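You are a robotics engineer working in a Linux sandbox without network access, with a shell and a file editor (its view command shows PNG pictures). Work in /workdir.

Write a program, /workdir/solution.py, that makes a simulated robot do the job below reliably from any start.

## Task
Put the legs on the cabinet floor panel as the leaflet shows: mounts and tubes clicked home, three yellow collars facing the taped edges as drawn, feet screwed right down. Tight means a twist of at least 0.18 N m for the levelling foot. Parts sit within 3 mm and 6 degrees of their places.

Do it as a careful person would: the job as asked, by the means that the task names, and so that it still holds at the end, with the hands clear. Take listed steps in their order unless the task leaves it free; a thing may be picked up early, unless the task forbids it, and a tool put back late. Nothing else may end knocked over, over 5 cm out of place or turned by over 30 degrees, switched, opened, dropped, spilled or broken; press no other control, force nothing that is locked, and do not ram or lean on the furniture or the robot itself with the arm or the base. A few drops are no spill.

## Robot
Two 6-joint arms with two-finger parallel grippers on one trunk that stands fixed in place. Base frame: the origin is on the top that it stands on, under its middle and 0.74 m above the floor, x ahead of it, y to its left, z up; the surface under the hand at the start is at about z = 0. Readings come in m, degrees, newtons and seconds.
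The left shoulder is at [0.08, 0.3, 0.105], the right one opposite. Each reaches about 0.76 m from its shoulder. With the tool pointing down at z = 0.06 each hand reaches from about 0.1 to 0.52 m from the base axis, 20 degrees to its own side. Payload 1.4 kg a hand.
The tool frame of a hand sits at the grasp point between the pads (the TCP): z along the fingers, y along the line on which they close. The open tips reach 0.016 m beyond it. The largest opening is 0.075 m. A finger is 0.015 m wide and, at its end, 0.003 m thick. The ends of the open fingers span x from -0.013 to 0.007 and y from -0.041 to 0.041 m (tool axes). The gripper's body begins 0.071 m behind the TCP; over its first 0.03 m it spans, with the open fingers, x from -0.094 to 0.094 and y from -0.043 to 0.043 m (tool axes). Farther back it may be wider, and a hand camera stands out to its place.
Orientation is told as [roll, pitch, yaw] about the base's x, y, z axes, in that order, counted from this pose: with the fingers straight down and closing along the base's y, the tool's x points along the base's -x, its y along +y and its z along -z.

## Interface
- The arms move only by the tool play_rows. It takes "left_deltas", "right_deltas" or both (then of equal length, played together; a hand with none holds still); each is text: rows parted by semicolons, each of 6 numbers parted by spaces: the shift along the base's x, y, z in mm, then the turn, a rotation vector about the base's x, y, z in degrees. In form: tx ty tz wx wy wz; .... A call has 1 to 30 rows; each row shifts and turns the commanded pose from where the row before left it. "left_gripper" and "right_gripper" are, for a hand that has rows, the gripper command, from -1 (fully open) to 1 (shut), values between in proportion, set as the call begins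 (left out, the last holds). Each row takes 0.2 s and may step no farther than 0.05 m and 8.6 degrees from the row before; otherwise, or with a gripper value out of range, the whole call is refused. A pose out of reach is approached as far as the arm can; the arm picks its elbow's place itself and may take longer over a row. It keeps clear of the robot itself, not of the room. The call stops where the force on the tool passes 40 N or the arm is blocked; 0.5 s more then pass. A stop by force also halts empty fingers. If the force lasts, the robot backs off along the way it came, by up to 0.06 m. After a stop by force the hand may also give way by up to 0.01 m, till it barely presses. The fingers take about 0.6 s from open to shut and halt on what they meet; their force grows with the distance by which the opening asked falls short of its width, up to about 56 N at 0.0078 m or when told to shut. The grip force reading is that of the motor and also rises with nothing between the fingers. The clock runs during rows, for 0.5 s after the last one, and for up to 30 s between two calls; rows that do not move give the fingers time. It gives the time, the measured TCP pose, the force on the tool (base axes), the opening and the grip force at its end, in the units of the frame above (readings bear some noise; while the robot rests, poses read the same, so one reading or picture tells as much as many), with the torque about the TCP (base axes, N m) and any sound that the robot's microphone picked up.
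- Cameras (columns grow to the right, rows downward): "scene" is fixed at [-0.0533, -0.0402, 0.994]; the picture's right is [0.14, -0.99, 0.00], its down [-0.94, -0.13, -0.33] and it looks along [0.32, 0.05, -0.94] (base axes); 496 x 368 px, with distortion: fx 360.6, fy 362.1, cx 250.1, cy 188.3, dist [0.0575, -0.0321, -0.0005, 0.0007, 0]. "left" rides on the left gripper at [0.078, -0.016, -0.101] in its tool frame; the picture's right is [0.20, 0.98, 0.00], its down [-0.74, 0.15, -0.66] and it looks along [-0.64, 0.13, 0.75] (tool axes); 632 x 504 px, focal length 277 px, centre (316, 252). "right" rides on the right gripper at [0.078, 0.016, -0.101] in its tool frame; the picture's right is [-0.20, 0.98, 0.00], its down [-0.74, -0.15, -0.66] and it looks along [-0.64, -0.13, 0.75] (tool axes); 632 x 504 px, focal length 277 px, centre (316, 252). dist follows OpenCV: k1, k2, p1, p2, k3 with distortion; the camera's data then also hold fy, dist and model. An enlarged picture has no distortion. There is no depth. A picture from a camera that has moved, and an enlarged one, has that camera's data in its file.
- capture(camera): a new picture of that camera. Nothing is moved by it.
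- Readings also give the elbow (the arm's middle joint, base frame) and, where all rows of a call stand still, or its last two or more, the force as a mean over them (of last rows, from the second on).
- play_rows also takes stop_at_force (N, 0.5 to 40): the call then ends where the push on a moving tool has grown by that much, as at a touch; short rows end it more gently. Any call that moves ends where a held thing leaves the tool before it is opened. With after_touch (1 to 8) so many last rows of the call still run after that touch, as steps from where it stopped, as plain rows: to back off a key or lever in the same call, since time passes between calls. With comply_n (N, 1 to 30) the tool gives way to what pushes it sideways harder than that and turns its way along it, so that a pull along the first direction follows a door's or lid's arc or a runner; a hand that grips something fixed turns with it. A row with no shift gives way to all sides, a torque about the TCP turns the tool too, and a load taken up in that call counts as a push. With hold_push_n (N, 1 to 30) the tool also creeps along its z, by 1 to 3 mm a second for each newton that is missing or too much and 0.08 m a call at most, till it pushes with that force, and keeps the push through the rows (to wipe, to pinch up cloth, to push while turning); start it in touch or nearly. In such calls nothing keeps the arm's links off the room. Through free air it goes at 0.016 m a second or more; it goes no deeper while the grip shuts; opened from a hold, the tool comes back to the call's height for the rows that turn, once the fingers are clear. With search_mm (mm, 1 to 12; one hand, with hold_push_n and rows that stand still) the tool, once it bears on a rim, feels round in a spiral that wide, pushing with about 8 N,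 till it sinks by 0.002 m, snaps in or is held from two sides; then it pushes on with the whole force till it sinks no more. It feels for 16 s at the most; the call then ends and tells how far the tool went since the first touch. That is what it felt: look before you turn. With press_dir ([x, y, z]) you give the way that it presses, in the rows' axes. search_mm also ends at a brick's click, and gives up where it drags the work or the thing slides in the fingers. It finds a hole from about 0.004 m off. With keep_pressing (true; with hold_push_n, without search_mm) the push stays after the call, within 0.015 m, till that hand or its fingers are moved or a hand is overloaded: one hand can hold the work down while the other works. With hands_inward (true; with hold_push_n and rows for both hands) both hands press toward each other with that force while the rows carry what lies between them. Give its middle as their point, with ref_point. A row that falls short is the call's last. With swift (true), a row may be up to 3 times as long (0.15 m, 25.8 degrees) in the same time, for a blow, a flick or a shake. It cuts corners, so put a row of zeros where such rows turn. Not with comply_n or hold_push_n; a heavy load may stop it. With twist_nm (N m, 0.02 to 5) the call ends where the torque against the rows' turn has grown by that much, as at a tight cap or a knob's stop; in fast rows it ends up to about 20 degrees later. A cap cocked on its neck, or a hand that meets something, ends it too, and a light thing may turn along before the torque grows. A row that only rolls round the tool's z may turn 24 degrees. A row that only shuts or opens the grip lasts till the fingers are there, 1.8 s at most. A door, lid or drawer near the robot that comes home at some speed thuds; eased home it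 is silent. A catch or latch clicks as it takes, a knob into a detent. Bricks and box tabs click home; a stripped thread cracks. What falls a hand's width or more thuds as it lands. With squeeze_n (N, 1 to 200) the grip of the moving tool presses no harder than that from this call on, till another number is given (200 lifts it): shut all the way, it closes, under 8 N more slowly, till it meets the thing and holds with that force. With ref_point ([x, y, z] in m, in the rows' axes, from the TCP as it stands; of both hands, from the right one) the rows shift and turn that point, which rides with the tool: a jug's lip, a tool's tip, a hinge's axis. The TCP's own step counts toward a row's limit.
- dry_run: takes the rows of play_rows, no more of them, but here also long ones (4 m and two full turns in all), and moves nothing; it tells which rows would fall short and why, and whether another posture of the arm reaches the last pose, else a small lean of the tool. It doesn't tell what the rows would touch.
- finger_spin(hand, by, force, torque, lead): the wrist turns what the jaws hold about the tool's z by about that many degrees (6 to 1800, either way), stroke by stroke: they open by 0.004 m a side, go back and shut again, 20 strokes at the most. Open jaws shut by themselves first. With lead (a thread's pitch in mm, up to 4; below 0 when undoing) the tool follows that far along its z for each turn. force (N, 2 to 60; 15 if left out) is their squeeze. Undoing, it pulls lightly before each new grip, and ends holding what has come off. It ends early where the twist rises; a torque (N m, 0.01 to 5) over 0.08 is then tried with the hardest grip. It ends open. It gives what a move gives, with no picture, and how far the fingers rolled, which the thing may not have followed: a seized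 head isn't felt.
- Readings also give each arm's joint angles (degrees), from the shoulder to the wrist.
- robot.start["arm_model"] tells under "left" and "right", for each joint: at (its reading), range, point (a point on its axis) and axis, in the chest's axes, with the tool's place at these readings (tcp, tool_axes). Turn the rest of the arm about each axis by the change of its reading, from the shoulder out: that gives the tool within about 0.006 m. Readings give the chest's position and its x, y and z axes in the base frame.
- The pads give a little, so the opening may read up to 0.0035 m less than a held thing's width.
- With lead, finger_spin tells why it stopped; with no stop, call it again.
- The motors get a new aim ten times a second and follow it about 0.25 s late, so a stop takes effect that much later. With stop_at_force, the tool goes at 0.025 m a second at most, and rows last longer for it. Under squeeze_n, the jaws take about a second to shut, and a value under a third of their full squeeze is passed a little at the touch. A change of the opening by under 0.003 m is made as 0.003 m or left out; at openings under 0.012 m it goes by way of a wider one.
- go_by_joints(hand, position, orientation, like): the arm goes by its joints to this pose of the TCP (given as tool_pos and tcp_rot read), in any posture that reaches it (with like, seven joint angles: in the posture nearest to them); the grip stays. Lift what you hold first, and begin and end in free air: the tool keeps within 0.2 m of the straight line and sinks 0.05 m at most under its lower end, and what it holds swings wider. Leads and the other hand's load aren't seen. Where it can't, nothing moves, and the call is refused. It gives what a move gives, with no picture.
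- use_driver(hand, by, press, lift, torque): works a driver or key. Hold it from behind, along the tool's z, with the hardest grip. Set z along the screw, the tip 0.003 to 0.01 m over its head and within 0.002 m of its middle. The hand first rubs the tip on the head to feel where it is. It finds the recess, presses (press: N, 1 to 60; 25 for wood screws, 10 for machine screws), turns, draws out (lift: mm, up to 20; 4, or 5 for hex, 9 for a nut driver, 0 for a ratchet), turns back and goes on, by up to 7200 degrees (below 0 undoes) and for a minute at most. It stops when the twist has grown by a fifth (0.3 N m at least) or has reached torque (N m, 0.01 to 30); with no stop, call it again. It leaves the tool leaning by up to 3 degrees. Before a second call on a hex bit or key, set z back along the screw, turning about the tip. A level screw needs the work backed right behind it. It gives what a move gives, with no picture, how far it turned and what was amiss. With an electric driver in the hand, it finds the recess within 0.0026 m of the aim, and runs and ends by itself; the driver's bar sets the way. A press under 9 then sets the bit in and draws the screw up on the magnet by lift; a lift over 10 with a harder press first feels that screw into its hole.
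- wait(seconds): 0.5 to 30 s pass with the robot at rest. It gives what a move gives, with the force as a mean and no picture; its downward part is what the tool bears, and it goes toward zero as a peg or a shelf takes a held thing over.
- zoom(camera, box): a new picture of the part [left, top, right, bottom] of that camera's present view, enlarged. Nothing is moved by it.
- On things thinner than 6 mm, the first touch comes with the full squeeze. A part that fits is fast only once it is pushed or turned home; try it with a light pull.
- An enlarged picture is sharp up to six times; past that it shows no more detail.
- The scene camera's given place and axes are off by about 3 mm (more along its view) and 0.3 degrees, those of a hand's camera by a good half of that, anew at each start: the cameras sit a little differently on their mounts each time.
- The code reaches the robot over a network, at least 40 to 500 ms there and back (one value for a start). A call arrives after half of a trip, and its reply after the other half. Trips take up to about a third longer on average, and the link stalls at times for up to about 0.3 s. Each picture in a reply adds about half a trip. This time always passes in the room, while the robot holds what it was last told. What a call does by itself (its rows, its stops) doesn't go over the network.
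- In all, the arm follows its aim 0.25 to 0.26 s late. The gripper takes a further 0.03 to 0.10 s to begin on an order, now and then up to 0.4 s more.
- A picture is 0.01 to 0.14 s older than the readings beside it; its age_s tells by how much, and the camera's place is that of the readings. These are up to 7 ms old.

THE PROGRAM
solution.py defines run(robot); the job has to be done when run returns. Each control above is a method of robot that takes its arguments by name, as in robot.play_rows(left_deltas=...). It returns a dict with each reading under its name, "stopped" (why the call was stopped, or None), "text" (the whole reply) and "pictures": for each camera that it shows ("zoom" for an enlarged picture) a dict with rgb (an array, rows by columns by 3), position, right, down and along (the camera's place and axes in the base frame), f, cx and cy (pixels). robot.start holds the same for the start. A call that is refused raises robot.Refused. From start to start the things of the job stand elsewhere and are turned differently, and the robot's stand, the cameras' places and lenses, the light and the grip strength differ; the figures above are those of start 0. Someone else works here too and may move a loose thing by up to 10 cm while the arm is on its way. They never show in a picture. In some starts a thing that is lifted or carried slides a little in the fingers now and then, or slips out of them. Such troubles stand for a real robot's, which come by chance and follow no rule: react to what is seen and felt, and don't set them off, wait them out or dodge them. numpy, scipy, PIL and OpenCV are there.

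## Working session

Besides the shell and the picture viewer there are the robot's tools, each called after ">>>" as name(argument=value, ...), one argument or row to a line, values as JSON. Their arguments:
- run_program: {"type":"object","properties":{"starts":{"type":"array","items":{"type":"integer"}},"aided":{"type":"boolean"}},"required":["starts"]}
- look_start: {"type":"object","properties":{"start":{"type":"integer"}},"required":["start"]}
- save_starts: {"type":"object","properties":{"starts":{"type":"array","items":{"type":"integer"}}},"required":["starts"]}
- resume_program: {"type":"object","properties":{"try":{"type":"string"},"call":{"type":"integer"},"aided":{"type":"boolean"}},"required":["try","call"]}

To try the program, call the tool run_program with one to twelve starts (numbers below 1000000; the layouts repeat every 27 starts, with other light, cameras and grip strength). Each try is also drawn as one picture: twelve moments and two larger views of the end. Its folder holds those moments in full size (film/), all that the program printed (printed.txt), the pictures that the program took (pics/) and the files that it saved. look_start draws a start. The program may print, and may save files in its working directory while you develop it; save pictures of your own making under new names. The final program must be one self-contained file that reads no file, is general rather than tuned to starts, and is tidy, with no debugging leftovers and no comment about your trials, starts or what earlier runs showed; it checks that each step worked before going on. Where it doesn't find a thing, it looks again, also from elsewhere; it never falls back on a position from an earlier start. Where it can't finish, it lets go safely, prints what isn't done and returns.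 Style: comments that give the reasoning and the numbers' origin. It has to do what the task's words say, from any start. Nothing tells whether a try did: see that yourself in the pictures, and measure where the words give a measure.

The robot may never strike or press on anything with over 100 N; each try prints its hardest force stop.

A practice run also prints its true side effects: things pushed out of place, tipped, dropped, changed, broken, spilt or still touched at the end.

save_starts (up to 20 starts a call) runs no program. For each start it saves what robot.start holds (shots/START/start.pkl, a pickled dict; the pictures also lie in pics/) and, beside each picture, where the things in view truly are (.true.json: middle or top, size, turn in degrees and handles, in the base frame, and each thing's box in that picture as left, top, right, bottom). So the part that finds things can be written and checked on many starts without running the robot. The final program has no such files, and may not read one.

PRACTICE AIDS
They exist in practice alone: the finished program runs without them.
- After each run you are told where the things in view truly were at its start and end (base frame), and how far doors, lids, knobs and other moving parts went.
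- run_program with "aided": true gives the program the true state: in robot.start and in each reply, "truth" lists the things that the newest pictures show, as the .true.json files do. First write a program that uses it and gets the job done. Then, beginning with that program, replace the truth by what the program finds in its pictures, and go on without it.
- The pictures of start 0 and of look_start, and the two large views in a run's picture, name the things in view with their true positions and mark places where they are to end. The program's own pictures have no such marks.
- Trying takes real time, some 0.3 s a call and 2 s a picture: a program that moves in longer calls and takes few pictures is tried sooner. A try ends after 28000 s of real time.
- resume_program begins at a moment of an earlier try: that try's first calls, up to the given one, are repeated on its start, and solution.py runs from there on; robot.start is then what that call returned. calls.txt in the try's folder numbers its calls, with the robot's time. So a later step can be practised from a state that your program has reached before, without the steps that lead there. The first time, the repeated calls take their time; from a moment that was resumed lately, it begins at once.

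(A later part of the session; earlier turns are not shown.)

```bash
cd /workdir && cat dev/h_plan.py && cat dev/b_kin.py
```

```text
# ---- Choosing arms, grasps and routes ----

# How each kind is held and where it goes. Lengths in m, from the part's origin or the table.
#   grasp: the TCP's height on the part; the fingertips, 0.016 beyond it, then clear what is below.
#   opening: about 0.01 a side more than its width.   width: what the fingers read on it.
#   period: its symmetry (degrees).   seat: its height when home.
#   entry: how far above home it meets the rim that it goes into.
#   push: the force (N) that the arm should be good for there; catches take 17 to 28 N.
Handling = collections.namedtuple("Handling", "grasp opening width period seat entry push")
HANDLING = {
    "mount": Handling(0.035, 0.062, 0.0422, 90, 0.009, 0.009, 32),
    "tube": Handling(0.092, 0.054, 0.0343, 10, 0.022, 0.022, 32),
    "collar": Handling(0.0195, 0.062, 0.0415, 360, 0.084, 0.042, 8),
    "foot": Handling(0.036, 0.072, 0.0525, 10, 0.1, 0.026, 16),
}
# As the leaflet draws it: the two collars at the FRONT tape face it, the far one at the END tape faces that.
COLLAR_YAWS = {0: 90.0, 2: 0.0, 3: 0.0}
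LEANS = (-42, -35, -28, -21, -14, -7, 0, 8, 15, 20, 25, 30, 35, 42, 50)    # of a grasp, from straight down
TURNS = range(0, 360, 10)    # of a grasp, about the part's axis
# A fallen part is held where it is widest, a tube near either end: the heights on its axis, and the turns on it.
RIGHTING_GRIPS = {"mount": ((0.011,), (0, 90, 180, 270)), "tube": ((0.085, 0.035), TURNS), "foot": ((0.03,), TURNS),
                  "collar": ((0.009,), (-20, -10, 0, 10, 20, 90, 160, 170, 180, 190, 200, 270))}
HOVER = 0.04      # from this far above its grasp the open fingers clear any part's top
# The idle left hand: up and aside, but not beyond the mat, where other things stand.
PARKED = np.array([0.27, 0.33, 0.23])
# (x, y, radius, top) of the arms' shoulders, the camera's pole and its foot.
ROBOT_POSTS = [(0.06, 0.3, 0.035, 0.12), (0.06, -0.3, 0.035, 0.12), (0, 0, 0.025, 1.0), (0, 0, 0.048, 0.06)]

Move = collections.namedtuple("Move", "cost arm part grasp goal leg")


def filled(box):
    """Points at most 15 mm apart throughout a solid with two rings of four corners."""
    corners = box[[0, 1, 3, 2, 4, 5, 7, 6]].reshape(2, 2, 2, 3)
    for axis in range(3):
        low, high = np.take(corners, 0, axis), np.take(corners, 1, axis)
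        corners = np.linspace(low, high, int(np.linalg.norm(high - low, axis=-1).max() / 0.015) + 2, axis=axis)
    return corners.reshape(-1, 3)


def hand_points(arm, gap):
    """The fingers, the gripper's body, the wrist and the camera, in the tool's frame."""
    wrist, camera = prism(rectangle(-35, 35, -35, 35), -190, -130), prism(rectangle(-19, 19, -19, 19), -34, 4)
    return np.vstack([filled(box) for box in hand_solids(gap) + [wrist, arm.lens_place(camera)]])


def posts_of(part):
    """Upright cylinders (x, y, radius, top) that hold a part."""
    if part.fallen:
        top, tube = np.vstack(part.solids())[:, 2].max(), part.kind == "tube"
        middles = part.pose(np.outer(np.linspace(0.013, 0.091, 5), UP)) if tube else [part.middle()]
        return [(x, y, 0.022 if tube else 0.032, top) for x, y, _ in middles]
    x, y, _ = part.middle()
    base, top = part.pose.p[2], part.pose.p[2] + HEIGHTS[part.kind]
    return {"mount": [(x, y, 0.036, base + 0.013), (x, y, 0.023, top)], "tube": [(x, y, 0.021, top)],
            "collar": [(x, y, 0.03, top)], "foot": [(x, y, 0.027, top)]}[part.kind]


def opening_for(part):
    return 0.072 if part.fallen and part.kind != "tube" else HANDLING[part.kind].opening


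def shortfall(have, want, unit):
    """A cost that is 0 where there is enough and 1 where a unit is missing."""
    return (max(want - have, 0.0) / unit) ** 2


class Bench:
    """What is known of the table: the panel, the parts on it and off it, and other things."""

    def __init__(self, panel):
        self.panel = panel
        self.fitted = [{} for _ in LEG_PLACES]    # for each leg, {kind: its pose in its seat's frame}
        self.loose = []
        self.clutter = np.zeros((len(MAP_X), len(MAP_Y)))
        self.edge = 0.4       # the y at which the table ends on the left; the arm's base plate reaches so far
        self.setbacks = []    # (arm's side, tool pose, cost) of stances that didn't work
        self.worked_out = {}  # the costs of stances, kept for the present step

    def seat(self, kind, leg):
        yaw = COLLAR_YAWS[leg] if kind == "collar" else 0.0
        return self.panel * flat_pose(*LEG_PLACES[leg, :2], HANDLING[kind].seat - PANEL_TOP, yaw)

    def height(self, kind, leg):
        """How far (m) a fitted part stands above its seat."""
        return self.fitted[leg][kind].p[2]

    def pose_of(self, kind, leg):
        return self.seat(kind, leg) * self.fitted[leg][kind]

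    def open_legs(self, kind):
        return [leg for leg in (COLLAR_YAWS if kind == "collar" else range(4)) if kind not in self.fitted[leg]]

    def fitted_parts(self, but_leg=None):
        return [Part(kind, self.pose_of(kind, leg)) for leg in range(4) if leg != but_leg for kind in self.fitted[leg]]

    def pieces(self):
        """The panel with all that is fitted to it, as pieces in its own frame, from the back to the front."""
        solids = {"black": [], "yellow": []}
        for leg, parts in enumerate(self.fitted):
            if not parts:
                solids["black"] += [prism(circle(1000 * HOLE_RADIUS, *1000 * hole[:2]), 0, 0)
                                    for hole in HOLES[4 * leg:4 * leg + 4]]
            for kind in parts:    # a mount's pegs are out of sight
                pose = self.panel.inv() * self.pose_of(kind, leg)
                solids[COLOURS[kind]] += [pose(solid) for solid in SHAPES[kind][:2 if kind == "mount" else None]]
        return [("white", [PANEL_FACE])] + [piece for piece in solids.items() if piece[1]]

    def posts(self, but_part=None, but_leg=None):
        parts = [part for part in self.loose if part is not but_part] + self.fitted_parts(but_leg)
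        return np.array(ROBOT_POSTS + [post for part in parts for post in posts_of(part)])

    def clearance(self, points, posts, floor_weight=1.0):
        """How far (m) the points stay from what is known, and how far above what may be there."""
        aside = np.hypot(points[:, 0, None] - posts[:, 0], points[:, 1, None] - posts[:, 1]) - posts[:, 2]
        local = self.panel.inv()(points)
        known = min(np.maximum(aside, points[:, 2, None] - posts[:, 3]).min(), floor_weight * points[:, 2].min(),
                    np.maximum(np.abs(local[:, :2]).max(1) - PANEL_SHAPE.max(), floor_weight * local[:, 2]).min())
        cells = np.round((points[:, :2] - [MAP_X[0], MAP_Y[0]]) / CELL).astype(int)
        heights = self.clutter[tuple(np.clip(cells, 0, np.array(self.clutter.shape) - 1).T)]
        return known, np.where(heights > 0, points[:, 2] - heights, 1.0).min()

    def side_room(self, arm, q, points):
        """How far (m) an arm and its hand's points stay from what may stand 0.035 m beside the table."""
        tool, _, at = arm.kin.forward(q)
        return self.edge + 0.035 - max(at[2:5, 1].max() + 0.055, tool(points)[:, 1].max())

    def stance_cost(self, arm, pose, rise, points, posts, push=0):
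        """How awkward it is to push (N) with the tool at a pose and to work up to rise above it; inf if it can't be."""
        # The top is tried a little farther out, to leave room for corrections.
        top = pose.raised(rise).shifted(about_z(arm.azimuth(pose.p)) @ [0.008, 0, 0])
        if min(arm.kin.margin(arm.kin.inverse(end)) for end in (top, pose)) < -5:
            return np.inf
        # Heights over the table are known better than distances aside, and a touch there is harmless.
        known, unknown = self.clearance(pose(points), posts, floor_weight=5.0)
        if known < 0.002:
            return np.inf
        low = arm.kin.solve(pose)
        margin = min(arm.kin.margin(low), arm.kin.margin(arm.kin.solve(top)))
        own, room = (arm.own_clearance(low), self.side_room(arm, low, points)) if margin > 2 else (-1.0, -1.0)
        if min(own, room) < 0:
            return np.inf
        # The other arm's stand mirrors this one's, and the robot keeps the fingers' roots 0.11 m from it.
        other = np.linalg.norm((pose(HAND_BALLS[2:6, :3]) - arm.kin.base * [1, -1, 1])[:, :2], axis=1).min()
        idle = norm((pose.p - PARKED * [1, -arm.outward, 1])[:2])
        return (shortfall(margin, 10, 6) + shortfall(own, 0.014, 0.005) + shortfall(other, 0.125, 0.02)
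                + shortfall(idle, 0.17, 0.02) + shortfall(room, 0.03, 0.01)
                + shortfall(known, 0.013, 0.005) + min(shortfall(unknown, 0.005, 0.01), 8.0)
                + (shortfall(arm.strength(low, pose.p, push), push, push / 5) if push else 0.0))

    def regret(self, arm, pose):
        """What a stance costs for being like those that didn't work; from 25 on it is ruled out."""
        cost = sum(weight * np.exp(-(norm(pose.twist_to(tried)[3:]) / 0.15) ** 2)
                   for side, tried, weight in self.setbacks if side == arm.side and norm(pose.p - tried.p) < 0.015)
        return cost if cost < 25 else np.inf

    def stances(self, arms, kind, pose, rise, posts, push=0):
        """Costs of holding a part at a pose, by arm, lean and turn on the part."""
        key = (kind, pose.p.tobytes(), pose.R.tobytes(), rise, posts.tobytes(), push)
        if key not in self.worked_out:
            costs = self.worked_out[key] = np.full((len(arms), len(LEANS), len(TURNS)), np.inf)
            for a, arm in enumerate(arms):
                points = hand_points(arm, HANDLING[kind].opening)
                for k, turn in enumerate(TURNS if norm(pose.p - arm.kin.base) < 0.68 else ()):
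                    askew = abs(wrap(pose.yaw + turn - arm.azimuth(pose.p)))
                    for b, lean in enumerate(LEANS if askew < 115 else ()):
                        cost = self.stance_cost(arm, pose * grasp_on(kind, turn, lean), rise, points, posts, push)
                        costs[a, b, k] = cost + (lean / 35) ** 2 + (askew / 80) ** 2
        costs = self.worked_out[key].copy()
        if any(norm((pose.p - tried.p)[:2]) < 0.015 for _, tried, _ in self.setbacks):
            for a, b, k in np.argwhere(np.isfinite(costs)):
                costs[a, b, k] += self.regret(arms[a], pose * grasp_on(kind, TURNS[k], LEANS[b]))
        return costs

    def resting_places(self, part):
        """Where a part could be set down on the way: on the panel between the legs, or on bare mat."""
        places = [self.panel([x, y, 0]) for x in (-0.08, -0.04, 0, 0.04) for y in (-0.08, -0.04, 0, 0.04, 0.08)
                  if min(abs(x), abs(y)) < 0.02]
        places += [self.panel([x, y, -PANEL_TOP]) for x in np.arange(-0.13, 0.1, 0.06) for y in (-0.19, 0.19)]
        places += [self.panel([-0.19, y, -PANEL_TOP]) for y in (-0.1, -0.05, 0, 0.05)]
        here = part.ground().p
        nearby = ((0, 0), (0.04, 0), (0.05, -45), (0.05, 45), (0.08, -20))
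        places += [here + about_z(way) @ [far, 0, 0] for far, way in nearby if here[2] < (0.01 if far else 0.02)]
        ring, posts = np.c_[circle(0.038, count=12), np.full(12, 0.01)], self.posts(part)
        return [place for place in places if min(self.clearance(place + ring, posts, 5.0)) > 0.003]

    def resting_poses(self, part, lie):
        """The poses in which a part could be set down in some lie."""
        poses = [flat_pose(*place, yaw) * tipped(part.kind, *lie)
                 for place in self.resting_places(part) for yaw in range(0, 360, 20)]
        corners, posts = np.vstack(SHAPES[part.kind])[::5], self.posts(part)
        return [pose for pose in poses if min(self.clearance(pose(corners) + 0.004 * UP, posts, 5.0)) > 0.003]

    def righting_move(self, arms, part):
        """The best move toward standing a fallen part up, or None.

        The hand tips it back about the line on which the fingers close. Where the arm can't lean
        that far, it first lays the part down in a place and direction in which it can."""
        kind, spin, posts = part.kind, part.lie[1], self.posts(part)
        (heights, turns), points = RIGHTING_GRIPS[kind], {arm: hand_points(arm, opening_for(part)) for arm in arms}
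        lying, righted = self.resting_poses(part, part.lie), self.resting_poses(part, (FALLEN[kind][part.lie], spin))
        grips = list(itertools.product(arms, heights, range(-180, 180, 9)))

        def cost(pose, grip, turn):
            arm, tool = grip[0], pose * righting_grasp(kind, turn, *grip[1:])
            askew = abs(wrap(heading(tool.R[:, 1]) - 90 - arm.azimuth(tool.p)))
            if tool.R[2, 2] > -0.3 or abs(tool.R[2, 1]) > 0.45 or askew > 115:
                return np.inf
            return (self.stance_cost(arm, tool, HOVER, points[arm], posts) + self.regret(arm, tool)
                    + (1 + tool.R[2, 2]) * 2 + (3 * tool.R[2, 1]) ** 2 + (askew / 80) ** 2)

        @functools.lru_cache(None)
        def costs(upright, grip, side):
            return np.array([cost(pose, grip, side) for pose in (righted if upright else lying)])

        # It is set down with the pads upright, so the spin that the grasp had on it goes into the goal.
        sides = [10 * round(side / 10) for side in (-spin, 180 - spin)]
        takes = [(cost(part.pose, grip, turn), grip, turn, side) for grip in grips for turn in turns for side in sides
                 if abs(wrap(turn - side, HANDLING[kind].period)) <= 20]
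        takes, best = [take for take in takes if np.isfinite(take[0])], Move(np.inf, *[None] * 5)
        for upright, goals in ((True, righted), (False, lying)):
            if best.cost < 9.0 or not (takes and righted and lying):
                break
            onward = 0.0
            if not upright:    # a second move has to follow
                seconds = [costs(False, grip, side) + costs(True, grip, side).min()
                           for grip in grips for side in sides if np.isfinite(costs(True, grip, side).min())]
                onward = 2.0 + np.min(seconds or [np.inf], axis=0)
            for take, grip, turn, side in takes:
                total = take + costs(upright, grip, side) + onward
                if total.min() < best.cost:
                    best = Move(total.min(), grip[0], part, righting_grasp(kind, turn, *grip[1:]),
                                goals[total.argmin()] * flat_pose(0, 0, 0, side - turn), None)
        return best if best.arm else None

    def next_move(self, arms, kind):
        """The best move toward fitting the parts of a kind, or None. Standing ones go first, which makes room."""
        fallen = (self.righting_move(arms, part) for part in self.loose if part.kind == kind and part.fallen)
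        return self.fitting_move(arms, kind) or next(filter(None, fallen), None)

    def fitting_move(self, arms, kind):
        """The best move toward fitting the standing parts of a kind, or None."""
        handling = HANDLING[kind]
        parts, legs = [part for part in self.loose if part.kind == kind and not part.fallen], self.open_legs(kind)
        takes = [self.stances(arms, kind, part.pose, HOVER, self.posts(part)) for part in parts]
        rise = handling.entry + 0.012
        puts = [self.stances(arms, kind, self.seat(kind, leg), rise, self.posts(but_leg=leg), handling.push)
                for leg in legs]

        def move(take, put, part, goal, leg):
            cost, (a, b, turn, more) = cheapest(take, put, kind)
            return Move(cost, arms[a], part, grasp_on(kind, turn, LEANS[b]), goal * flat_pose(0, 0, 0, more), leg)

        direct = {(i, j): move(takes[i], puts[j], parts[i], self.seat(kind, leg), leg)
                  for i in range(len(parts)) for j, leg in enumerate(legs)}
        if not direct:
            return None
        # Parts are dealt to legs so that few need a second move, and the easiest goes first.
        count = min(len(parts), len(legs))
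        deals = [list(zip(some, order)) for some in itertools.combinations(range(len(parts)), count)
                 for order in itertools.permutations(range(len(legs)), count)]
        deal = min(deals, key=lambda pairs: sum(min(direct[pair].cost, 9.0) for pair in pairs))
        best = min((direct[pair] for pair in deal), key=lambda found: found.cost)
        if best.cost > 5.0:    # else no two moves would be better
            for i, j in deal:
                for place in self.resting_places(parts[i]):
                    rests = self.stances(arms, kind, Pose(place), HOVER, self.posts(parts[i]))
                    for yaw in range(0, handling.period, 10):
                        rest = np.roll(rests, -yaw // 10, axis=2)
                        first = move(takes[i], rest, parts[i], flat_pose(*place, yaw), None)
                        cost = first.cost + cheapest(rest, puts[j], kind)[0] + 2.0
                        if cost < best.cost:
                            best = first._replace(cost=cost)
                if best.cost < 8.0:
                    break
        return best if np.isfinite(best.cost) else None

    def route(self, arm, goal, points, posts, height):
        """Postures up, across and down to a pose, as near to a height (m) as keeps the arm and the points clear."""
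        def column(pose, start):
            postures = [start]
            for above in np.arange(0.02, 0.3 - pose.p[2], 0.02):
                posture = arm.within_reach(pose.raised(above))
                if posture is None:
                    break
                postures.append(posture)
            return postures

        end = arm.within_reach(goal, 1.0)
        if end is None:
            return None
        up, down, best = column(arm.pose, arm.posture()), column(goal, end), (np.inf, None)
        least_room = min(self.side_room(arm, up[0], points), 0.0) - 0.005
        for level in np.r_[height:0.3:0.02, height - 0.02:0.06:-0.02]:
            rise, fall = (postures[:max(round((level - pose.p[2]) / 0.02), 0) + 1]
                          for postures, pose in ((up, arm.pose), (down, goal)))
            across = arm.between(rise[-1], fall[-1])
            # On the way the arm trails and sags by up to 0.015 m.
            gaps = [self.clearance(arm.kin.true_pose(q)(points), posts) for q in across]
            room = min(self.side_room(arm, q, points) for q in rise + across + fall)
            risk = max(shortfall(known, 0.03, 0.01) + min(shortfall(unknown, 0.02, 0.02), 4) for known, unknown in gaps)
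            risk += shortfall(room, 0.025, 0.008)
            cost = risk + 3 * abs(level - height) + (level < height)
            if cost < best[0] and min(known for known, _ in gaps) > 0 and room > least_room:
                best = (cost, (rise[1:], across, fall[-2::-1] if len(fall) > 1 else []))
            if risk < 0.05:
                break
        return best[1]


def over_rib(kind, turn):
    """A mount has ribs on its diagonals, up to 0.012 m below its rim."""
    return kind == "mount" and abs(wrap(turn, 90)) > 10


def grasp_on(kind, turn, lean):
    """The tool's pose in the part's frame.

    The tool leans back only close to its own stand; there it keeps farther out by gripping with the tips."""
    out = 0.012 * np.sin(np.radians(-lean)) if lean < 0 and kind == "mount" else 0.0
    return tool_pose(about_z(turn) @ [out, 0, HANDLING[kind].grasp + 0.006 * over_rib(kind, turn)], turn, lean)


@functools.lru_cache(None)
def righting_grasp(kind, turn, height, lean):
    """The tool's pose in a fallen part's frame. The tips reach only 0.006 m past the axis, to clear the table."""
    middle = -0.0067 if kind == "collar" and turn % 180 == 90 else 0.0    # between its plate and its tips
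    return tool_pose((middle, 0, height), turn, lean) * Pose((0, 0, -0.01))


@functools.lru_cache
def grasp_costs(kind):
    """Costs by lean and turn of the grasp itself: a shallow one over a rib, or fingers near a collar's plate."""
    if kind != "collar":
        return np.array([[2.0 * over_rib(kind, turn) for turn in TURNS] for _ in LEANS])
    costs = np.full((len(LEANS), len(TURNS)), np.inf)
    for (b, lean), (k, turn) in itertools.product(enumerate(LEANS), enumerate(TURNS)):
        # What of the plate stands out beyond the ring must pass before, behind or under the fingers.
        x, y, z = 1000 * grasp_on(kind, turn, lean).inv()(filled(COLLAR_PLATE)).T
        cuts, fronts, backs, _ = FINGER_CUTS.T
        gaps = np.max([np.interp(z, cuts, fronts) - x, x - np.interp(z, cuts, backs), z - cuts[-1]], axis=0)
        gap = gaps[abs(y) > 21].min(initial=20)
        if abs(wrap(turn, 180)) <= 30 and gap > 4:    # turned farther, a pad would meet the ring's gap
            costs[b, k] = shortfall(gap, 9, 3)
    return costs


def cheapest(take, put, kind):
    """The least cost of one grasp at both ends, and its arm, lean, turn and the part's extra turn."""
    extras, take = range(0, 360, HANDLING[kind].period), take + grasp_costs(kind)
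    costs = np.array([take + np.roll(put, -extra // 10, axis=2) for extra in extras])
    e, a, b, k = np.unravel_index(costs.argmin(), costs.shape)
    return costs.min(), (a, b, TURNS[k], extras[e])


# ---- An arm's kinematics and errors ----

JOINTS = [0, 1, 3, 4, 5, 6]    # the third of the seven readings is a joint that this arm lacks


class Kinematics:
    """The nominal arm of robot.start["arm_model"] and its errors, learnt from pictures."""

    # Errors: 6 joint offsets, 4 sags (rad per N m, joints 2 to 5), 6 backlashes, the arm's
    # stand (shift, tilt) and the camera's seat (shift, turn). Means and spreads are those of
    # hand-camera measurements of this arm; the seat's are the ones that the manual gives. The
    # stand's place and turn are left free, since the panel's aren't known beforehand.
    ERROR_MEAN = np.r_[np.zeros(6), np.radians([0.04, 0.08, 0.24, 0.28]),
                       np.radians([-0.13, -0.01, -0.01, 0, -0.06, -0.04]),
                       0, 0, 0, 0, np.radians(-0.9), 0, np.zeros(6)]
    ERROR_SPREAD = np.r_[np.radians([1.0, 0.7, 0.7, 2.0, 2.0, 3.0]), np.radians([0.03, 0.06, 0.08, 0.2]),
                         np.radians([0.03] * 6), 0.03, 0.03, 0.005, np.radians([0.4, 0.4, 4.0]),
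                         [0.002] * 3, np.radians([0.17] * 3)]

    def __init__(self, model, chest):
        self.q0 = np.radians(model["at"])[JOINTS]
        self.limits = np.radians(model["range"])[JOINTS]
        self.points = np.array(model["point"])[JOINTS] + chest
        self.axes = np.array(model["axis"])[JOINTS]
        self.axes /= np.linalg.norm(self.axes, axis=1)[:, None]
        axes = Rotation.from_matrix(np.array(model["tool_axes"]).T).as_matrix()
        self.home = Pose(np.array(model["tcp"]) + chest, axes)
        self.base = self.points[0]
        self.cross = self.points[5] + self.axes[5] * ((self.points[4] - self.points[5]) @ self.axes[5])
        self.errors = self.ERROR_MEAN.copy()
        self.jaws = Pose()    # the middle between the pads lies up to 2.5 mm beside the TCP that is read

    def forward(self, q):
        """The tool's pose, and each joint's axis and a point on it."""
        R, t = np.eye(3), np.zeros(3)
        axes, points = np.empty((6, 3)), np.empty((6, 3))
        for i in range(6):
            axes[i], points[i] = R @ self.axes[i], R @ self.points[i] + t
            R = R @ rot(self.axes[i] * (q[i] - self.q0[i]))
            t = points[i] - R @ self.points[i]
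        return Pose(R @ self.home.p + t, R @ self.home.R), axes, points

    def inverse(self, pose):
        """Joint angles for a pose as the motors read it (elbow up), or None.

        Joints 2 to 4 are parallel, and the last two axes meet in the arm's plane."""
        (spin, pitch, _, _, swing, roll), (_, shoulder, elbow, wrist, _, _) = self.axes, self.points
        target = (pose * self.home.inv())(self.cross)
        d1 = angle_about(spin, self.cross - self.base, target - self.base)
        back = rot(-spin * d1)
        turn = back @ pose.R @ self.home.R.T
        d234 = angle_about(pitch, roll, turn @ roll)
        tipped = rot(pitch * d234)
        d5 = angle_about(swing, roll, tipped.T @ turn @ roll)
        d6 = angle_about(roll, swing, rot(-swing * d5) @ tipped.T @ turn @ swing)
        span = self.base + back @ (target - self.base) - tipped @ (self.cross - wrist) - shoulder
        upper, fore = elbow - shoulder, wrist - elbow
        cosine = (span @ span - upper @ upper - fore @ fore) / (2 * norm(upper) * norm(fore))
        if abs(cosine) > 1:
            return None
        d3 = np.arccos(cosine) - angle_about(pitch, upper, fore)
        d2 = angle_about(pitch, upper + rot(pitch * d3) @ fore, span)
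        return self.q0 + wrap(np.array([d1, d2, d3, d234 - d2 - d3, d5, d6]), 2 * np.pi)

    def jacobian(self, q):
        tool, axes, points = self.forward(q)
        return np.vstack([np.cross(axes, tool.p - points).T, axes.T])

    def margin(self, q):
        """Degrees to the nearest joint limit."""
        if q is None:
            return -np.inf
        return np.degrees(min((q - self.limits[:, 0]).min(), (self.limits[:, 1] - q).min()))

    def gravity_torques(self, q):
        """From rough link masses (kg); only the shape matters, the sag factors are fitted."""
        tool, axes, at = self.forward(q)
        centres = np.array([(at[1] + at[2]) / 2, (at[2] + at[3]) / 2, (at[3] + at[4]) / 2, at[5],
                            tool.p - 0.11 * tool.R[:, 2]])
        weights = 9.81 * np.array([1.4, 1.0, 0.45, 0.4, 0.6])
        torques = np.zeros(6)
        for i in range(1, 6):
            moment = weights[i - 1:] @ (centres[i - 1:] - at[i])
            torques[i] = axes[i, 1] * moment[0] - axes[i, 0] * moment[1]
        return torques

    def correction(self, q, direction, errors=None, torques=None):
        """The motion that takes the tool from where it is read to where it is."""
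        e = self.errors if errors is None else errors
        torques = self.gravity_torques(q) if torques is None else torques
        bend = e[:6] + e[10:16] * direction
        bend[1:5] += e[6:10] * torques[1:5]
        stand = Pose().turned_about(self.base, rot(e[19:22])).shifted(e[16:19])
        return stand * self.forward(q + bend)[0] * self.forward(q)[0].inv()

    def camera_seat(self, errors=None):
        e = self.errors if errors is None else errors
        return Pose(e[22:25], rot(e[25:28]))

    def solve(self, pose):
        """Joint readings at which the tool truly has this pose, or None."""
        pose = pose * self.jaws.inv()
        q = self.inverse(pose)
        for _ in range(2):
            if q is not None:
                q = self.inverse(self.correction(q, 0.0).inv() * pose)
        return q

    def true_pose(self, q):
        return self.correction(q, 0.0) * self.forward(q)[0] * self.jaws

    def calibrate(self, shots):
        """Fit the errors to shots: (q, direction, given camera pose, seen pose, its weights).

        Returns each shot's misfit in standard deviations."""
        torques = [self.gravity_torques(shot[0]) for shot in shots]

        def misfit(x):
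            e = self.ERROR_MEAN + x * self.ERROR_SPREAD
            seat = self.camera_seat(e)
            return np.concatenate([weights @ seen.twist_to(self.correction(q, direction, e, torque) * given * seat)
                                   for (q, direction, given, seen, weights), torque in zip(shots, torques)])

        x, trust = (self.errors - self.ERROR_MEAN) / self.ERROR_SPREAD, np.ones(6 * len(shots))
        for _ in range(3):
            misses = misfit(x)
            rows = np.array([misfit(x + 0.01 * unit) - misses for unit in np.eye(len(x))]).T / 0.01
            for _ in range(4):    # a shot that disagrees with the others loses its weight
                step = np.linalg.solve(rows.T * trust @ rows + np.eye(len(x)), -rows.T * trust @ misses - x)
                sizes = np.sqrt(((misses + rows @ step).reshape(-1, 6) ** 2).mean(axis=1))
                trust = np.repeat(1 / (1 + (sizes / 2) ** 2), 6)
            x = x + step
        self.errors = self.ERROR_MEAN + x * self.ERROR_SPREAD
        return sizes

    def anchor(self):
        """Move the frame so that the stand is square and the hand started where it was read; returns that motion.

        At the start pose the readings are right to 2 or 3 mm, whatever the joints' errors are."""
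        before = self.correction(self.q0, 0.0)
        self.errors[21] = 0.0
        self.errors[16:18] += (self.home.p - self.correction(self.q0, 0.0)(self.home.p))[:2]
        return self.correction(self.q0, 0.0) * before.inv()
```

```bash
cd /workdir && sed -n 1,380p dev/i_job.py
```

```text
# ---- The job ----

TALLEST = 0.11    # a tube, with a little to spare
# Looks at the panel's holes: m back and aside from its middle, height, turn and lean. They
# spread as widely as the work on the panel does, so that the fitted errors hold there.
PANEL_LOOKS = [(0.1, 0, 0.2, 0, 12), (0.08, 0.06, 0.17, -35, 10), (0.02, 0.09, 0.19, -55, 25), (0, 0, 0.22, 0, 25),
               (0.03, -0.09, 0.19, 55, 25), (0.08, -0.06, 0.17, 35, 10), (0.12, 0, 0.15, 0, 0), (0.05, 0, 0.15, 0, 30)]
# Looks round the table (the TCP's azimuth, outward, and distance from the arm's stand; the tool's
# turn), chosen so that the cameras' fields cover each side twice. The second round is for when
# something is still missing, and asks less of a find.
SURVEY_ROUNDS = [(1.25, [(-75, 0.21, 60), (-30, 0.25, 60), (-15, 0.21, 60), (-15, 0.21, 0), (0, 0.21, -60)]),
                 (1.08, [(-30, 0.25, -90), (-30, 0.25, -60), (0, 0.25, -60), (-5, 0.38, 0), (-35, 0.4, 0),
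                         (-15, 0.25, 30), (0, 0.21, 60)])]
# Aims (mm, along and across the camera's view) for a part that is to drop in. The view is
# least sure along itself, and the chamfers take up a good millimetre. Each (0, 0) begins with a new look.
AIMS = [(0, 0), (1.5, 0), (-1.5, 0), (0, 0), (0, 1.5), (0, -1.5), (3, 0), (-3, 0),
        (0, 0), (2, 2), (-2, -2), (2, -2), (-2, 2)]
PITCH, THREAD = 0.003, 0.009    # the foot's thread is right-handed and three turns long
FREE_TURN = 1048    # degrees that a foot runs freely; it begins to bind at 1066 and stops at 1080
# 3 N sideways at a leg's top can lever its mount out of the catch, and a hard grip passes the
# wrist's friction on to it. So a foot is turned with a light squeeze (N), under a steadying push (N).
LIGHT, FIRM, STEADYING = 9, 18, 8    # pads carry a twist of about 0.04 N m for each newton of squeeze
MOST_STEPS, MOST_TROUBLES, MOST_REPEATS, MOST_PLANS = 90, 15, 4, 40    # the job takes about 30 steps
SWINGS = (20, 30, 40, 50, 60, 70)    # degrees to either side that a stroke on a foot may take


class Job:
    def __init__(self, robot):
        self.link = Link(robot)
        self.arms = [Arm(self.link, side, robot.start) for side in ("left", "right")]
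        self.bench = Bench(flat_pose(0.32, 0.09, PANEL_TOP))    # only where the search begins: in both hands' reach
        self.bench.clutter += TALLEST
        self.turned = [0.0] * 4    # the degrees by which each foot has been screwed in
        self.tight, self.aligned = set(), set()    # legs whose foot is tight, whose collar was seen to be right
        self.prepared, self.last_leg = False, 0
        self.stance = None    # (arm's side, tool pose) that is being gone for
        self.repeats = 0      # how often the present step has met with its last trouble
        self.doubts = set()   # what couldn't be put right, to be told at the end

    # Getting about

    def way(self, arm, goal, gap):
        points, lowest = hand_points(arm, max(arm.gap, gap or 0)), 0.17    # an empty hand passes over everything
        if arm.part:
            points = np.vstack([points, arm.hold(np.vstack(SHAPES[arm.part.kind])[::3])])
            lowest = min(arm.pose.p[2], goal.p[2])
        return self.bench.route(arm, goal, points, self.bench.posts(arm.part), lowest)

    def travel(self, arm, goal, gap=None):
        """Go up, across and down to a pose; the fingers take the gap on the way across."""
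        route = self.way(arm, goal, gap)
        if route is None:
            raise Trouble("there is no clear way")
        rise, across, fall = route
        arm.follow(rise)
        arm.follow(across, gap)
        if fall:
            arm.settle(arm.kin.true_pose(across[-1]), 0.004)
            arm.follow(fall)

    def park(self, arm):
        pose = tool_pose(PARKED * [1, arm.outward, 1], 8 * arm.outward, 22)
        if norm(arm.pose.p - pose.p) > 0.04:
            self.travel(arm, pose)

    def take_turn(self, arm):
        for other in self.arms:
            if other is not arm:
                self.park(other)

    def gets_to(self, arm, pose, rise):
        """Make room for an arm and ask the robot whether it can take a stance; if not, plans leave that out."""
        self.take_turn(arm)
        if arm.would_reach(pose, rise):
            return True
        self.bench.setbacks.append((arm.side, pose, 30.0))
        return False

    # Looking

    def visit(self, stations, most):
        """Take an empty hand to one (arm, pose) after another, so far as it can get there; yields the arm."""
        possible = ((arm, pose) for arm, pose in stations if not arm.part and self.way(arm, pose, FULL_GAP))
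        for arm, pose in itertools.islice(possible, most):
            self.take_turn(arm)
            self.travel(arm, pose, FULL_GAP)
            yield arm

    def over_panel(self, arm, back, aside, height, turn, lean):
        middle = self.bench.panel.p
        azimuth, farther = arm.azimuth(middle), 0.6 * max(norm((middle - arm.kin.base)[:2]) - 0.42, 0)
        return tool_pose(middle + about_z(azimuth) @ [-back - farther, aside, height - PANEL_TOP], azimuth + turn, lean)

    def look(self, arm, points=None):
        view = arm.look(points)
        view.hidden |= cover(view, [solid for other in self.arms if other is not arm for solid in other.links()], 3)
        return view

    def find_panel(self):
        """Find the bare panel, to some 0.02 m while the arms' errors are unknown."""
        for arm in self.visit([(arm, self.over_panel(arm, *look)) for arm in self.arms for look in PANEL_LOOKS], 12):
            view = self.look(arm)
            panel = panel_in(view, self.bench.panel)
            save('find', view)
            if panel is not None:
                log('   found', 1000 * panel.p, round(panel.yaw, 1))
                self.bench.panel = panel
                return
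        raise Trouble("the panel isn't to be seen")

    def find_panel_again(self):
        """Look for the panel, with all that is fitted to it, up to 0.12 m from where it was."""
        bench = self.bench
        for arm in self.visit([(arm, self.over_panel(arm, *look)) for look in PANEL_LOOKS for arm in self.arms], 4):
            view = self.look(arm)
            fits = (panel_near(view, bench.pieces(), bench.panel, reach) for reach in (0.006, 0.12))
            pose, share, _ = best_of(fits, 0.7)
            log('   panel again', pose.p * 1000, round(pose.yaw, 1), round(share, 2))
            save('again', view, fits=[(solids, pose) for _, solids in bench.pieces()])
            if share > 0.55:
                bench.panel = flat_pose(*pose.p[:2], PANEL_TOP, pose.yaw)
                return

    def calibrate(self, arm):
        """Learn an arm's errors from pictures of the panel's holes; returns those pictures.

        The left arm comes first and fixes the frame that all else is measured in."""
        bench, taken, shots = self.bench, [], []

        def add_shot(view, q, direction, reach):
            view.pose = arm.kin.correction(q, direction) * view.given * arm.kin.camera_seat()
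            match = match_holes(view, bench.panel, reach)
            if match:
                shots.append((q, direction, view.given, *match))

        self.take_turn(arm)
        for look in PANEL_LOOKS:
            posture = arm.within_reach(self.over_panel(arm, *look))
            if posture is None:
                continue
            arm.follow(arm.between(arm.posture(), posture))
            taken.append((self.look(arm), arm.q, arm.direction))
            add_shot(*taken[-1], 0.06)
            if len(shots) == 1:
                arm.kin.calibrate(shots)
                arm.note(arm.reply)
        # With the errors roughly known, the holes are found in the pictures that failed at first.
        for _ in range(2):
            if shots:
                misfits = arm.kin.calibrate(shots)
            if arm.side == "left":
                panel = arm.kin.anchor() * bench.panel
                bench.panel = flat_pose(*panel.p[:2], PANEL_TOP, panel.yaw)
            shots.clear()
            for shot in taken:
                add_shot(*shot, 0.03)
        arm.note(arm.reply)
        if len(shots) < 4:
            raise Trouble(f"the {arm.side} camera doesn't make out the holes")
        log('cal', arm.side, misfits, arm.kin.errors[22:25] * 1000, 'panel', 1000 * bench.panel.p, round(bench.panel.yaw, 2), 'stand', 1000 * arm.kin.errors[16:19], np.degrees(arm.kin.errors[19:22]))
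        save('shots' + arm.side, None, shots=[(q, d, g.p, g.R, s.p, s.R, w) for q, d, g, s, w in shots])
        return [view for view, _, _ in taken]

    def survey(self, views=()):
        """Find the loose parts and map what else is on the table."""
        bench, views, known = self.bench, list(views), self.bench.loose if self.prepared else None
        wanted, fitted = [kind for kind in HANDLING for _ in bench.open_legs(kind)], solids_of(bench.fitted_parts())
        for least, looks in SURVEY_ROUNDS:
            for arm in self.arms:
                self.take_turn(arm)
                for azimuth, distance, turn in looks:
                    point = arm.kin.base * [1, 1, 0] + about_z(azimuth * arm.outward) @ [distance, 0, 0.19]
                    self.travel(arm, tool_pose(point, (azimuth + turn) * arm.outward, 0), FULL_GAP)
                    views.append(self.look(arm))
            bench.edge = max(bench.edge, table_edge(views))
            bench.loose = loose_parts(views, wanted, bench.panel, fitted, known, least)
            log('survey', len(bench.loose), len(wanted), bench.edge, [(p.kind[0], *np.round(p.pose.p * 1000).astype(int).tolist(), *([p.lie, round(p.ground().yaw)] * p.fallen)) for p in bench.loose])
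            if len(bench.loose) == len(wanted):
                break
        save_all('survey', views)
        bench.clutter = clutter_heights(views, solids_of(bench.loose) + [bench.panel(PANEL_SHAPE)])

    def sight_panel(self, arm, leg):
        """The panel's pose as this hand sees it near a leg, and the picture.

        What is left of the arm's errors goes into this pose, and so cancels in the next short move."""
        bench, view = self.bench, self.look(arm)
        others, seat = solids_of(bench.loose), bench.seat("mount", leg)
        for spread in (2.0, 5.0):
            freedom = freedom_about(bench.panel, seat, (spread, spread, 1), (0.15, 0.15, 0.4 * spread))
            pose, share, length = fit_outline([view], bench.pieces(), bench.panel, freedom, others, (0, 1, 5), 0.0003)
            log('   panel', round(share, 2), round(length, 2), 1000 * (pose(LEG_PLACES[leg]) - bench.panel(LEG_PLACES[leg])), round(pose.yaw - bench.panel.yaw, 2))
            save('panel', view, fits=[(solids, pose) for _, solids in bench.pieces()])
            if share > 0.5 and length > 0.15:
                bench.panel = flat_pose(*pose.p[:2], PANEL_TOP, pose.yaw)
                return pose, view
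        raise Moved("the panel isn't where it was")

    def sight_held(self, arm):
        """Measure how the part lies in the fingers; it may have slid."""
        part = arm.part
        view = self.look(arm, np.vstack(part.solids()))
        # Against a background of its own colour a part has no edge.
        alike = solids_of(other for other in self.bench.fitted_parts() + self.bench.loose
                          if other is not part and COLOURS[other.kind] == COLOURS[part.kind])

        def fit(spread, sweep):
            freedom = freedom_about(part.pose, arm.pose, (spread, 1.2, spread), (0.7, 1.7 * spread, 0))
            freedom[5] = np.r_[0, 0, 0, part.pose.R[:, 2] * np.radians(2 * spread)]
            return fit_outline([view], part.pieces(), part.pose, freedom, alike, sweep)

        rows = (0, 2, 4, 5) if part.kind == "collar" else (0, 1, 2, 4)
        pose, share, length = best_of(map(fit, (1.5, 1.5, 3, 4.5), ((), rows, rows, rows)), 0.9)
        log('   held', round(share, 2), round(length, 2), 1000 * (pose.p - part.pose.p) @ arm.pose.R, np.degrees(part.pose.twist_to(pose)[3:]) @ arm.pose.R, 'y', round(1000 * (arm.pose.inv() * pose)([0, 0, HANDLING[part.kind].grasp])[1], 2))
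        save('held', view, fits=[(SHAPES[part.kind], pose)])
        if share < 0.4:
            raise Trouble(f"the {part.kind} can't be made out in the fingers")
        if share > 0.8 and not part.fallen:    # the part's axis marks the middle between the pads
            beside = (arm.pose.inv() * pose)([0, 0, HANDLING[part.kind].grasp])[1]
            arm.kin.jaws = arm.kin.jaws.shifted([0, 0.5 * np.clip(beside, -0.003, 0.003), 0])
            arm.note(arm.reply)
        part.pose, arm.hold = pose, arm.pose.inv() * pose

    def sight_loose(self, arm, part):
        """Measure a part from close by, and see that the others are still in their places."""
        bench, view = self.bench, self.look(arm)
        everything = bench.loose + bench.fitted_parts()
        others = solids_of(other for other in everything if other is not part)
        freedom = freedom_about(part.pose, part.ground(), (3.5, 3.5, 1.5), (0.3, 2 if part.fallen else 0.3, 5))
        pose, share, length = best_of((fit_outline([view], part.pieces(), part.pose, freedom, others, sweep, 0.0002)
                                       for sweep in ((0, 1, 5), (), (0, 1))), 0.9)
        log('   loose', round(share, 2), round(length, 2), 1000 * (pose.p - part.pose.p), round(pose.yaw - part.pose.yaw, 1))
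        save('loose', view, fits=[(SHAPES[part.kind], pose)])
        if share < 0.45 or length < 0.05 or is_gone(view, Part(part.kind, pose), others):
            bench.loose.remove(part)
            raise Moved(f"a {part.kind} isn't where it was")
        part.pose = pose
        if self.repeats > 1:    # the check below is misled if looking round keeps finding the part that it misses
            return
        for other in bench.loose:
            if other is not part and is_gone(view, other, solids_of(rest for rest in everything if rest is not other)):
                save('gone', view, fits=[(SHAPES[other.kind], other.pose)])
                bench.loose.remove(other)
                raise Moved(f"a {other.kind} isn't where it was")

    # Handling

    def pick(self, arm, part, grasp):
        """Take a loose part that the hand hovers over."""
        for _ in range(3):
            arm.settle((part.pose * grasp).raised(HOVER), 0.003)
            before = part.pose
            self.sight_loose(arm, part)
            if norm(part.pose.p - before.p) < 0.006:
                break
        target = part.pose * grasp
        arm.settle(target.raised(HOVER - 0.008), 0.0015)
        arm.line(target, 0.008)
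        arm.settle(target, 0.0012, 3)
        # The fingers centre it between them.
        hold = arm.pose.inv() * part.pose
        arm.grip(0)
        log('   grip', arm.gap, arm.force, 1000 * arm.pose.twist_to(target)[:3])
        if not -0.004 < arm.gap - HANDLING[part.kind].width < (0.018 if part.fallen else 0.004):
            raise Trouble(f"the fingers missed a {part.kind}")
        arm.part, arm.hold = part, hold.shifted([0, -hold(grasp.p)[1], 0])

    def let_go(self, arm):
        opening, arm.part = opening_for(arm.part), None
        arm.grip(opening)

    def set_down(self, arm, pose):
        """Set the held part on the table or the panel. One that was fallen has to be looked for afterwards."""
        part, self.stance = arm.part, (arm.side, pose * arm.hold.inv())
        self.travel(arm, (pose * arm.hold.inv()).raised(0.025))
        self.sight_held(arm)
        arm.settle((pose * arm.hold.inv()).raised(0.004), 0.0015)
        arm.sink(0.008)
        self.let_go(arm)
        if part.fallen:
            self.bench.loose.remove(part)
        else:
            part.pose = flat_pose(*part.pose.p[:2], pose.p[2], part.pose.yaw)

    def insert(self, arm, leg, goal):
        """Lower the held part into its place until it bears; returns how high (m) it stands above home."""
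        part, place = arm.part, self.bench.panel.inv() * goal
        entry, self.stance = HANDLING[part.kind].entry, (arm.side, goal * arm.hold.inv())
        self.travel(arm, (goal * arm.hold.inv()).raised(entry + 0.02))
        for attempt, aim in enumerate(AIMS):
            if aim == (0, 0):
                arm.settle((goal * arm.hold.inv()).raised(entry + 0.012), 0.002)
                self.sight_held(arm)
                goal = self.sight_panel(arm, leg)[0] * place
            aside = about_z(heading(arm.pose.R[:, 1]) - 90) @ np.r_[aim, 0] / 1000
            arm.settle((goal * arm.hold.inv()).shifted(aside).raised(entry + 0.003), 0.0008, 5)
            log('   aim', aim, 1000 * (part.pose.p - goal.p))
            # A thread would jerk a held foot sideways as it takes, so a foot is let go 0.007 m above it.
            lowest = arm.pose.p[2] - (part.pose.p[2] - goal.p[2]) + THREAD + 0.008
            sunk = arm.sink(entry + 0.003, lowest if part.kind == "foot" else 0.0)
            height = part.pose.p[2] - goal.p[2]
            log('   sunk', round(1000 * sunk), 1000 * (part.pose.p - goal.p), arm.force)
            if height < entry - max(0.0045, 0.25 * entry):
                return height
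            arm.shift(sunk)
        raise Trouble(f"a {part.kind} doesn't go in")

    def fit(self, arm, leg, goal):
        """Bring the held part home; a foot is only set on its thread."""
        part, bench = arm.part, self.bench
        self.last_leg = leg
        # At the plate's end of its play, a collar can slip off the tube's bead and tip by 4 degrees.
        if part.kind == "collar":
            goal = goal * Pose((0.0006, 0, 0))
        height = self.insert(arm, leg, goal)
        clicks = max(self.link.clicks, self.clicks_due()) + 1
        # From here on it stays where it is, whatever happens.
        arm.part = None
        bench.loose.remove(part)
        bench.fitted[leg][part.kind] = Pose().raised(THREAD if part.kind == "foot" else 0)
        self.turned[leg] = 0.0
        if part.kind in ("mount", "tube"):
            arm.press(part.pose.p, lambda: self.link.clicks >= clicks)
        elif part.kind == "collar" and height > 0.002:
            arm.press(part.pose.p, lambda: arm.force[2] > 8)
        log('   home', round(1000 * ((arm.pose * arm.hold).p - goal.p)[2], 1), arm.force, self.link.clicks)
        arm.grip(HANDLING[part.kind].opening)

    def clicks_due(self):
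        return sum(kind in parts for parts in self.bench.fitted for kind in ("mount", "tube"))

    def stance_at(self, kind, leg, swings=(0,)):
        """The best arm and grasp for a fitted part, and which of the swings (degrees both ways) it allows."""
        bench, pose = self.bench, self.bench.pose_of(kind, leg)
        # Where pressing is the whole purpose, the strongest stance is wanted.
        push = 40 if kind in ("mount", "tube") else HANDLING[kind].push
        for _ in range(MOST_PLANS):
            costs = bench.stances(self.arms, kind, pose, 0.025, bench.posts(but_leg=leg), push) + grasp_costs(kind)
            # A short swing means many grips, and each is a chance to nudge the leg.
            costs = np.array([np.max([np.roll(costs, k, axis=2) for k in range(-swing // 10, swing // 10 + 1)], axis=0)
                              + 150 / max(swing, 10) for swing in swings])
            if np.isinf(costs.min()):
                break
            s, a, b, k = np.unravel_index(costs.argmin(), costs.shape)
            log('   stance', self.arms[a].side, LEANS[b], 10 * k, swings[s], round(costs.min(), 1))
            arm, swing = self.arms[a], swings[s]
            if all(self.gets_to(arm, pose * grasp_on(kind, TURNS[k] + end, LEANS[b]), 0.01) for end in {-swing, swing}):
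                return arm, grasp_on(kind, TURNS[k], LEANS[b]), swing
        raise Trouble(f"a {kind} is out of reach")

    def sight_fitted(self, arm, kind, leg):
        """Measure a fitted part's height. Returns the motion that takes things from their places on the bench
        to where this hand sees them, how much of the part's outline agreed, and its turn from its seat."""
        bench = self.bench
        panel, view = self.sight_panel(arm, leg)
        seen = panel * bench.panel.inv()
        part = Part(kind, seen * bench.pose_of(kind, leg))
        # The feet overhang all else, and parts of its own colour merge with it.
        others = solids_of(Part(name, seen * bench.pose_of(name, other))
                           for other in range(4) for name in bench.fitted[other]
                           if (name, other) != (kind, leg) and (name == "foot" or COLOURS[name] == COLOURS[kind]))
        if kind == "collar":
            others.append((seen * bench.pose_of("tube", leg))(TUBE_NECK))
        starts = [part.pose * flat_pose(0, 0, 0, turn) for turn in range(0, 360, 36 if kind == "collar" else 360)]
        freedom = freedom_about(part.pose, part.pose, (0.5, 0.5, 3), (0.6, 0.6, 7))
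        pose, share, length = best_of((fit_outline([view], part.pieces(), start, freedom, others, (2, 5), 0.0002)
                                       for start in starts), 0.75)
        offset = (seen * bench.seat(kind, leg)).inv() * pose
        log('   fitted', kind, leg, round(share, 2), round(length, 2), 1000 * offset.p, round(offset.yaw, 1))
        save('fitted', view, fits=[(SHAPES[kind], pose)])
        if share > 0.55:
            bench.fitted[leg][kind] = Pose(max(offset.p[2], 0) * UP, bench.fitted[leg][kind].R)
        return seen, share, offset.yaw

    def reach_round(self, kind, leg, swings=(0,)):
        """Bring open fingers down round a fitted part; returns the arm, the grasp and the swing."""
        arm, grasp, swing = self.stance_at(kind, leg, swings)
        if kind == "tube":    # above a collar
```

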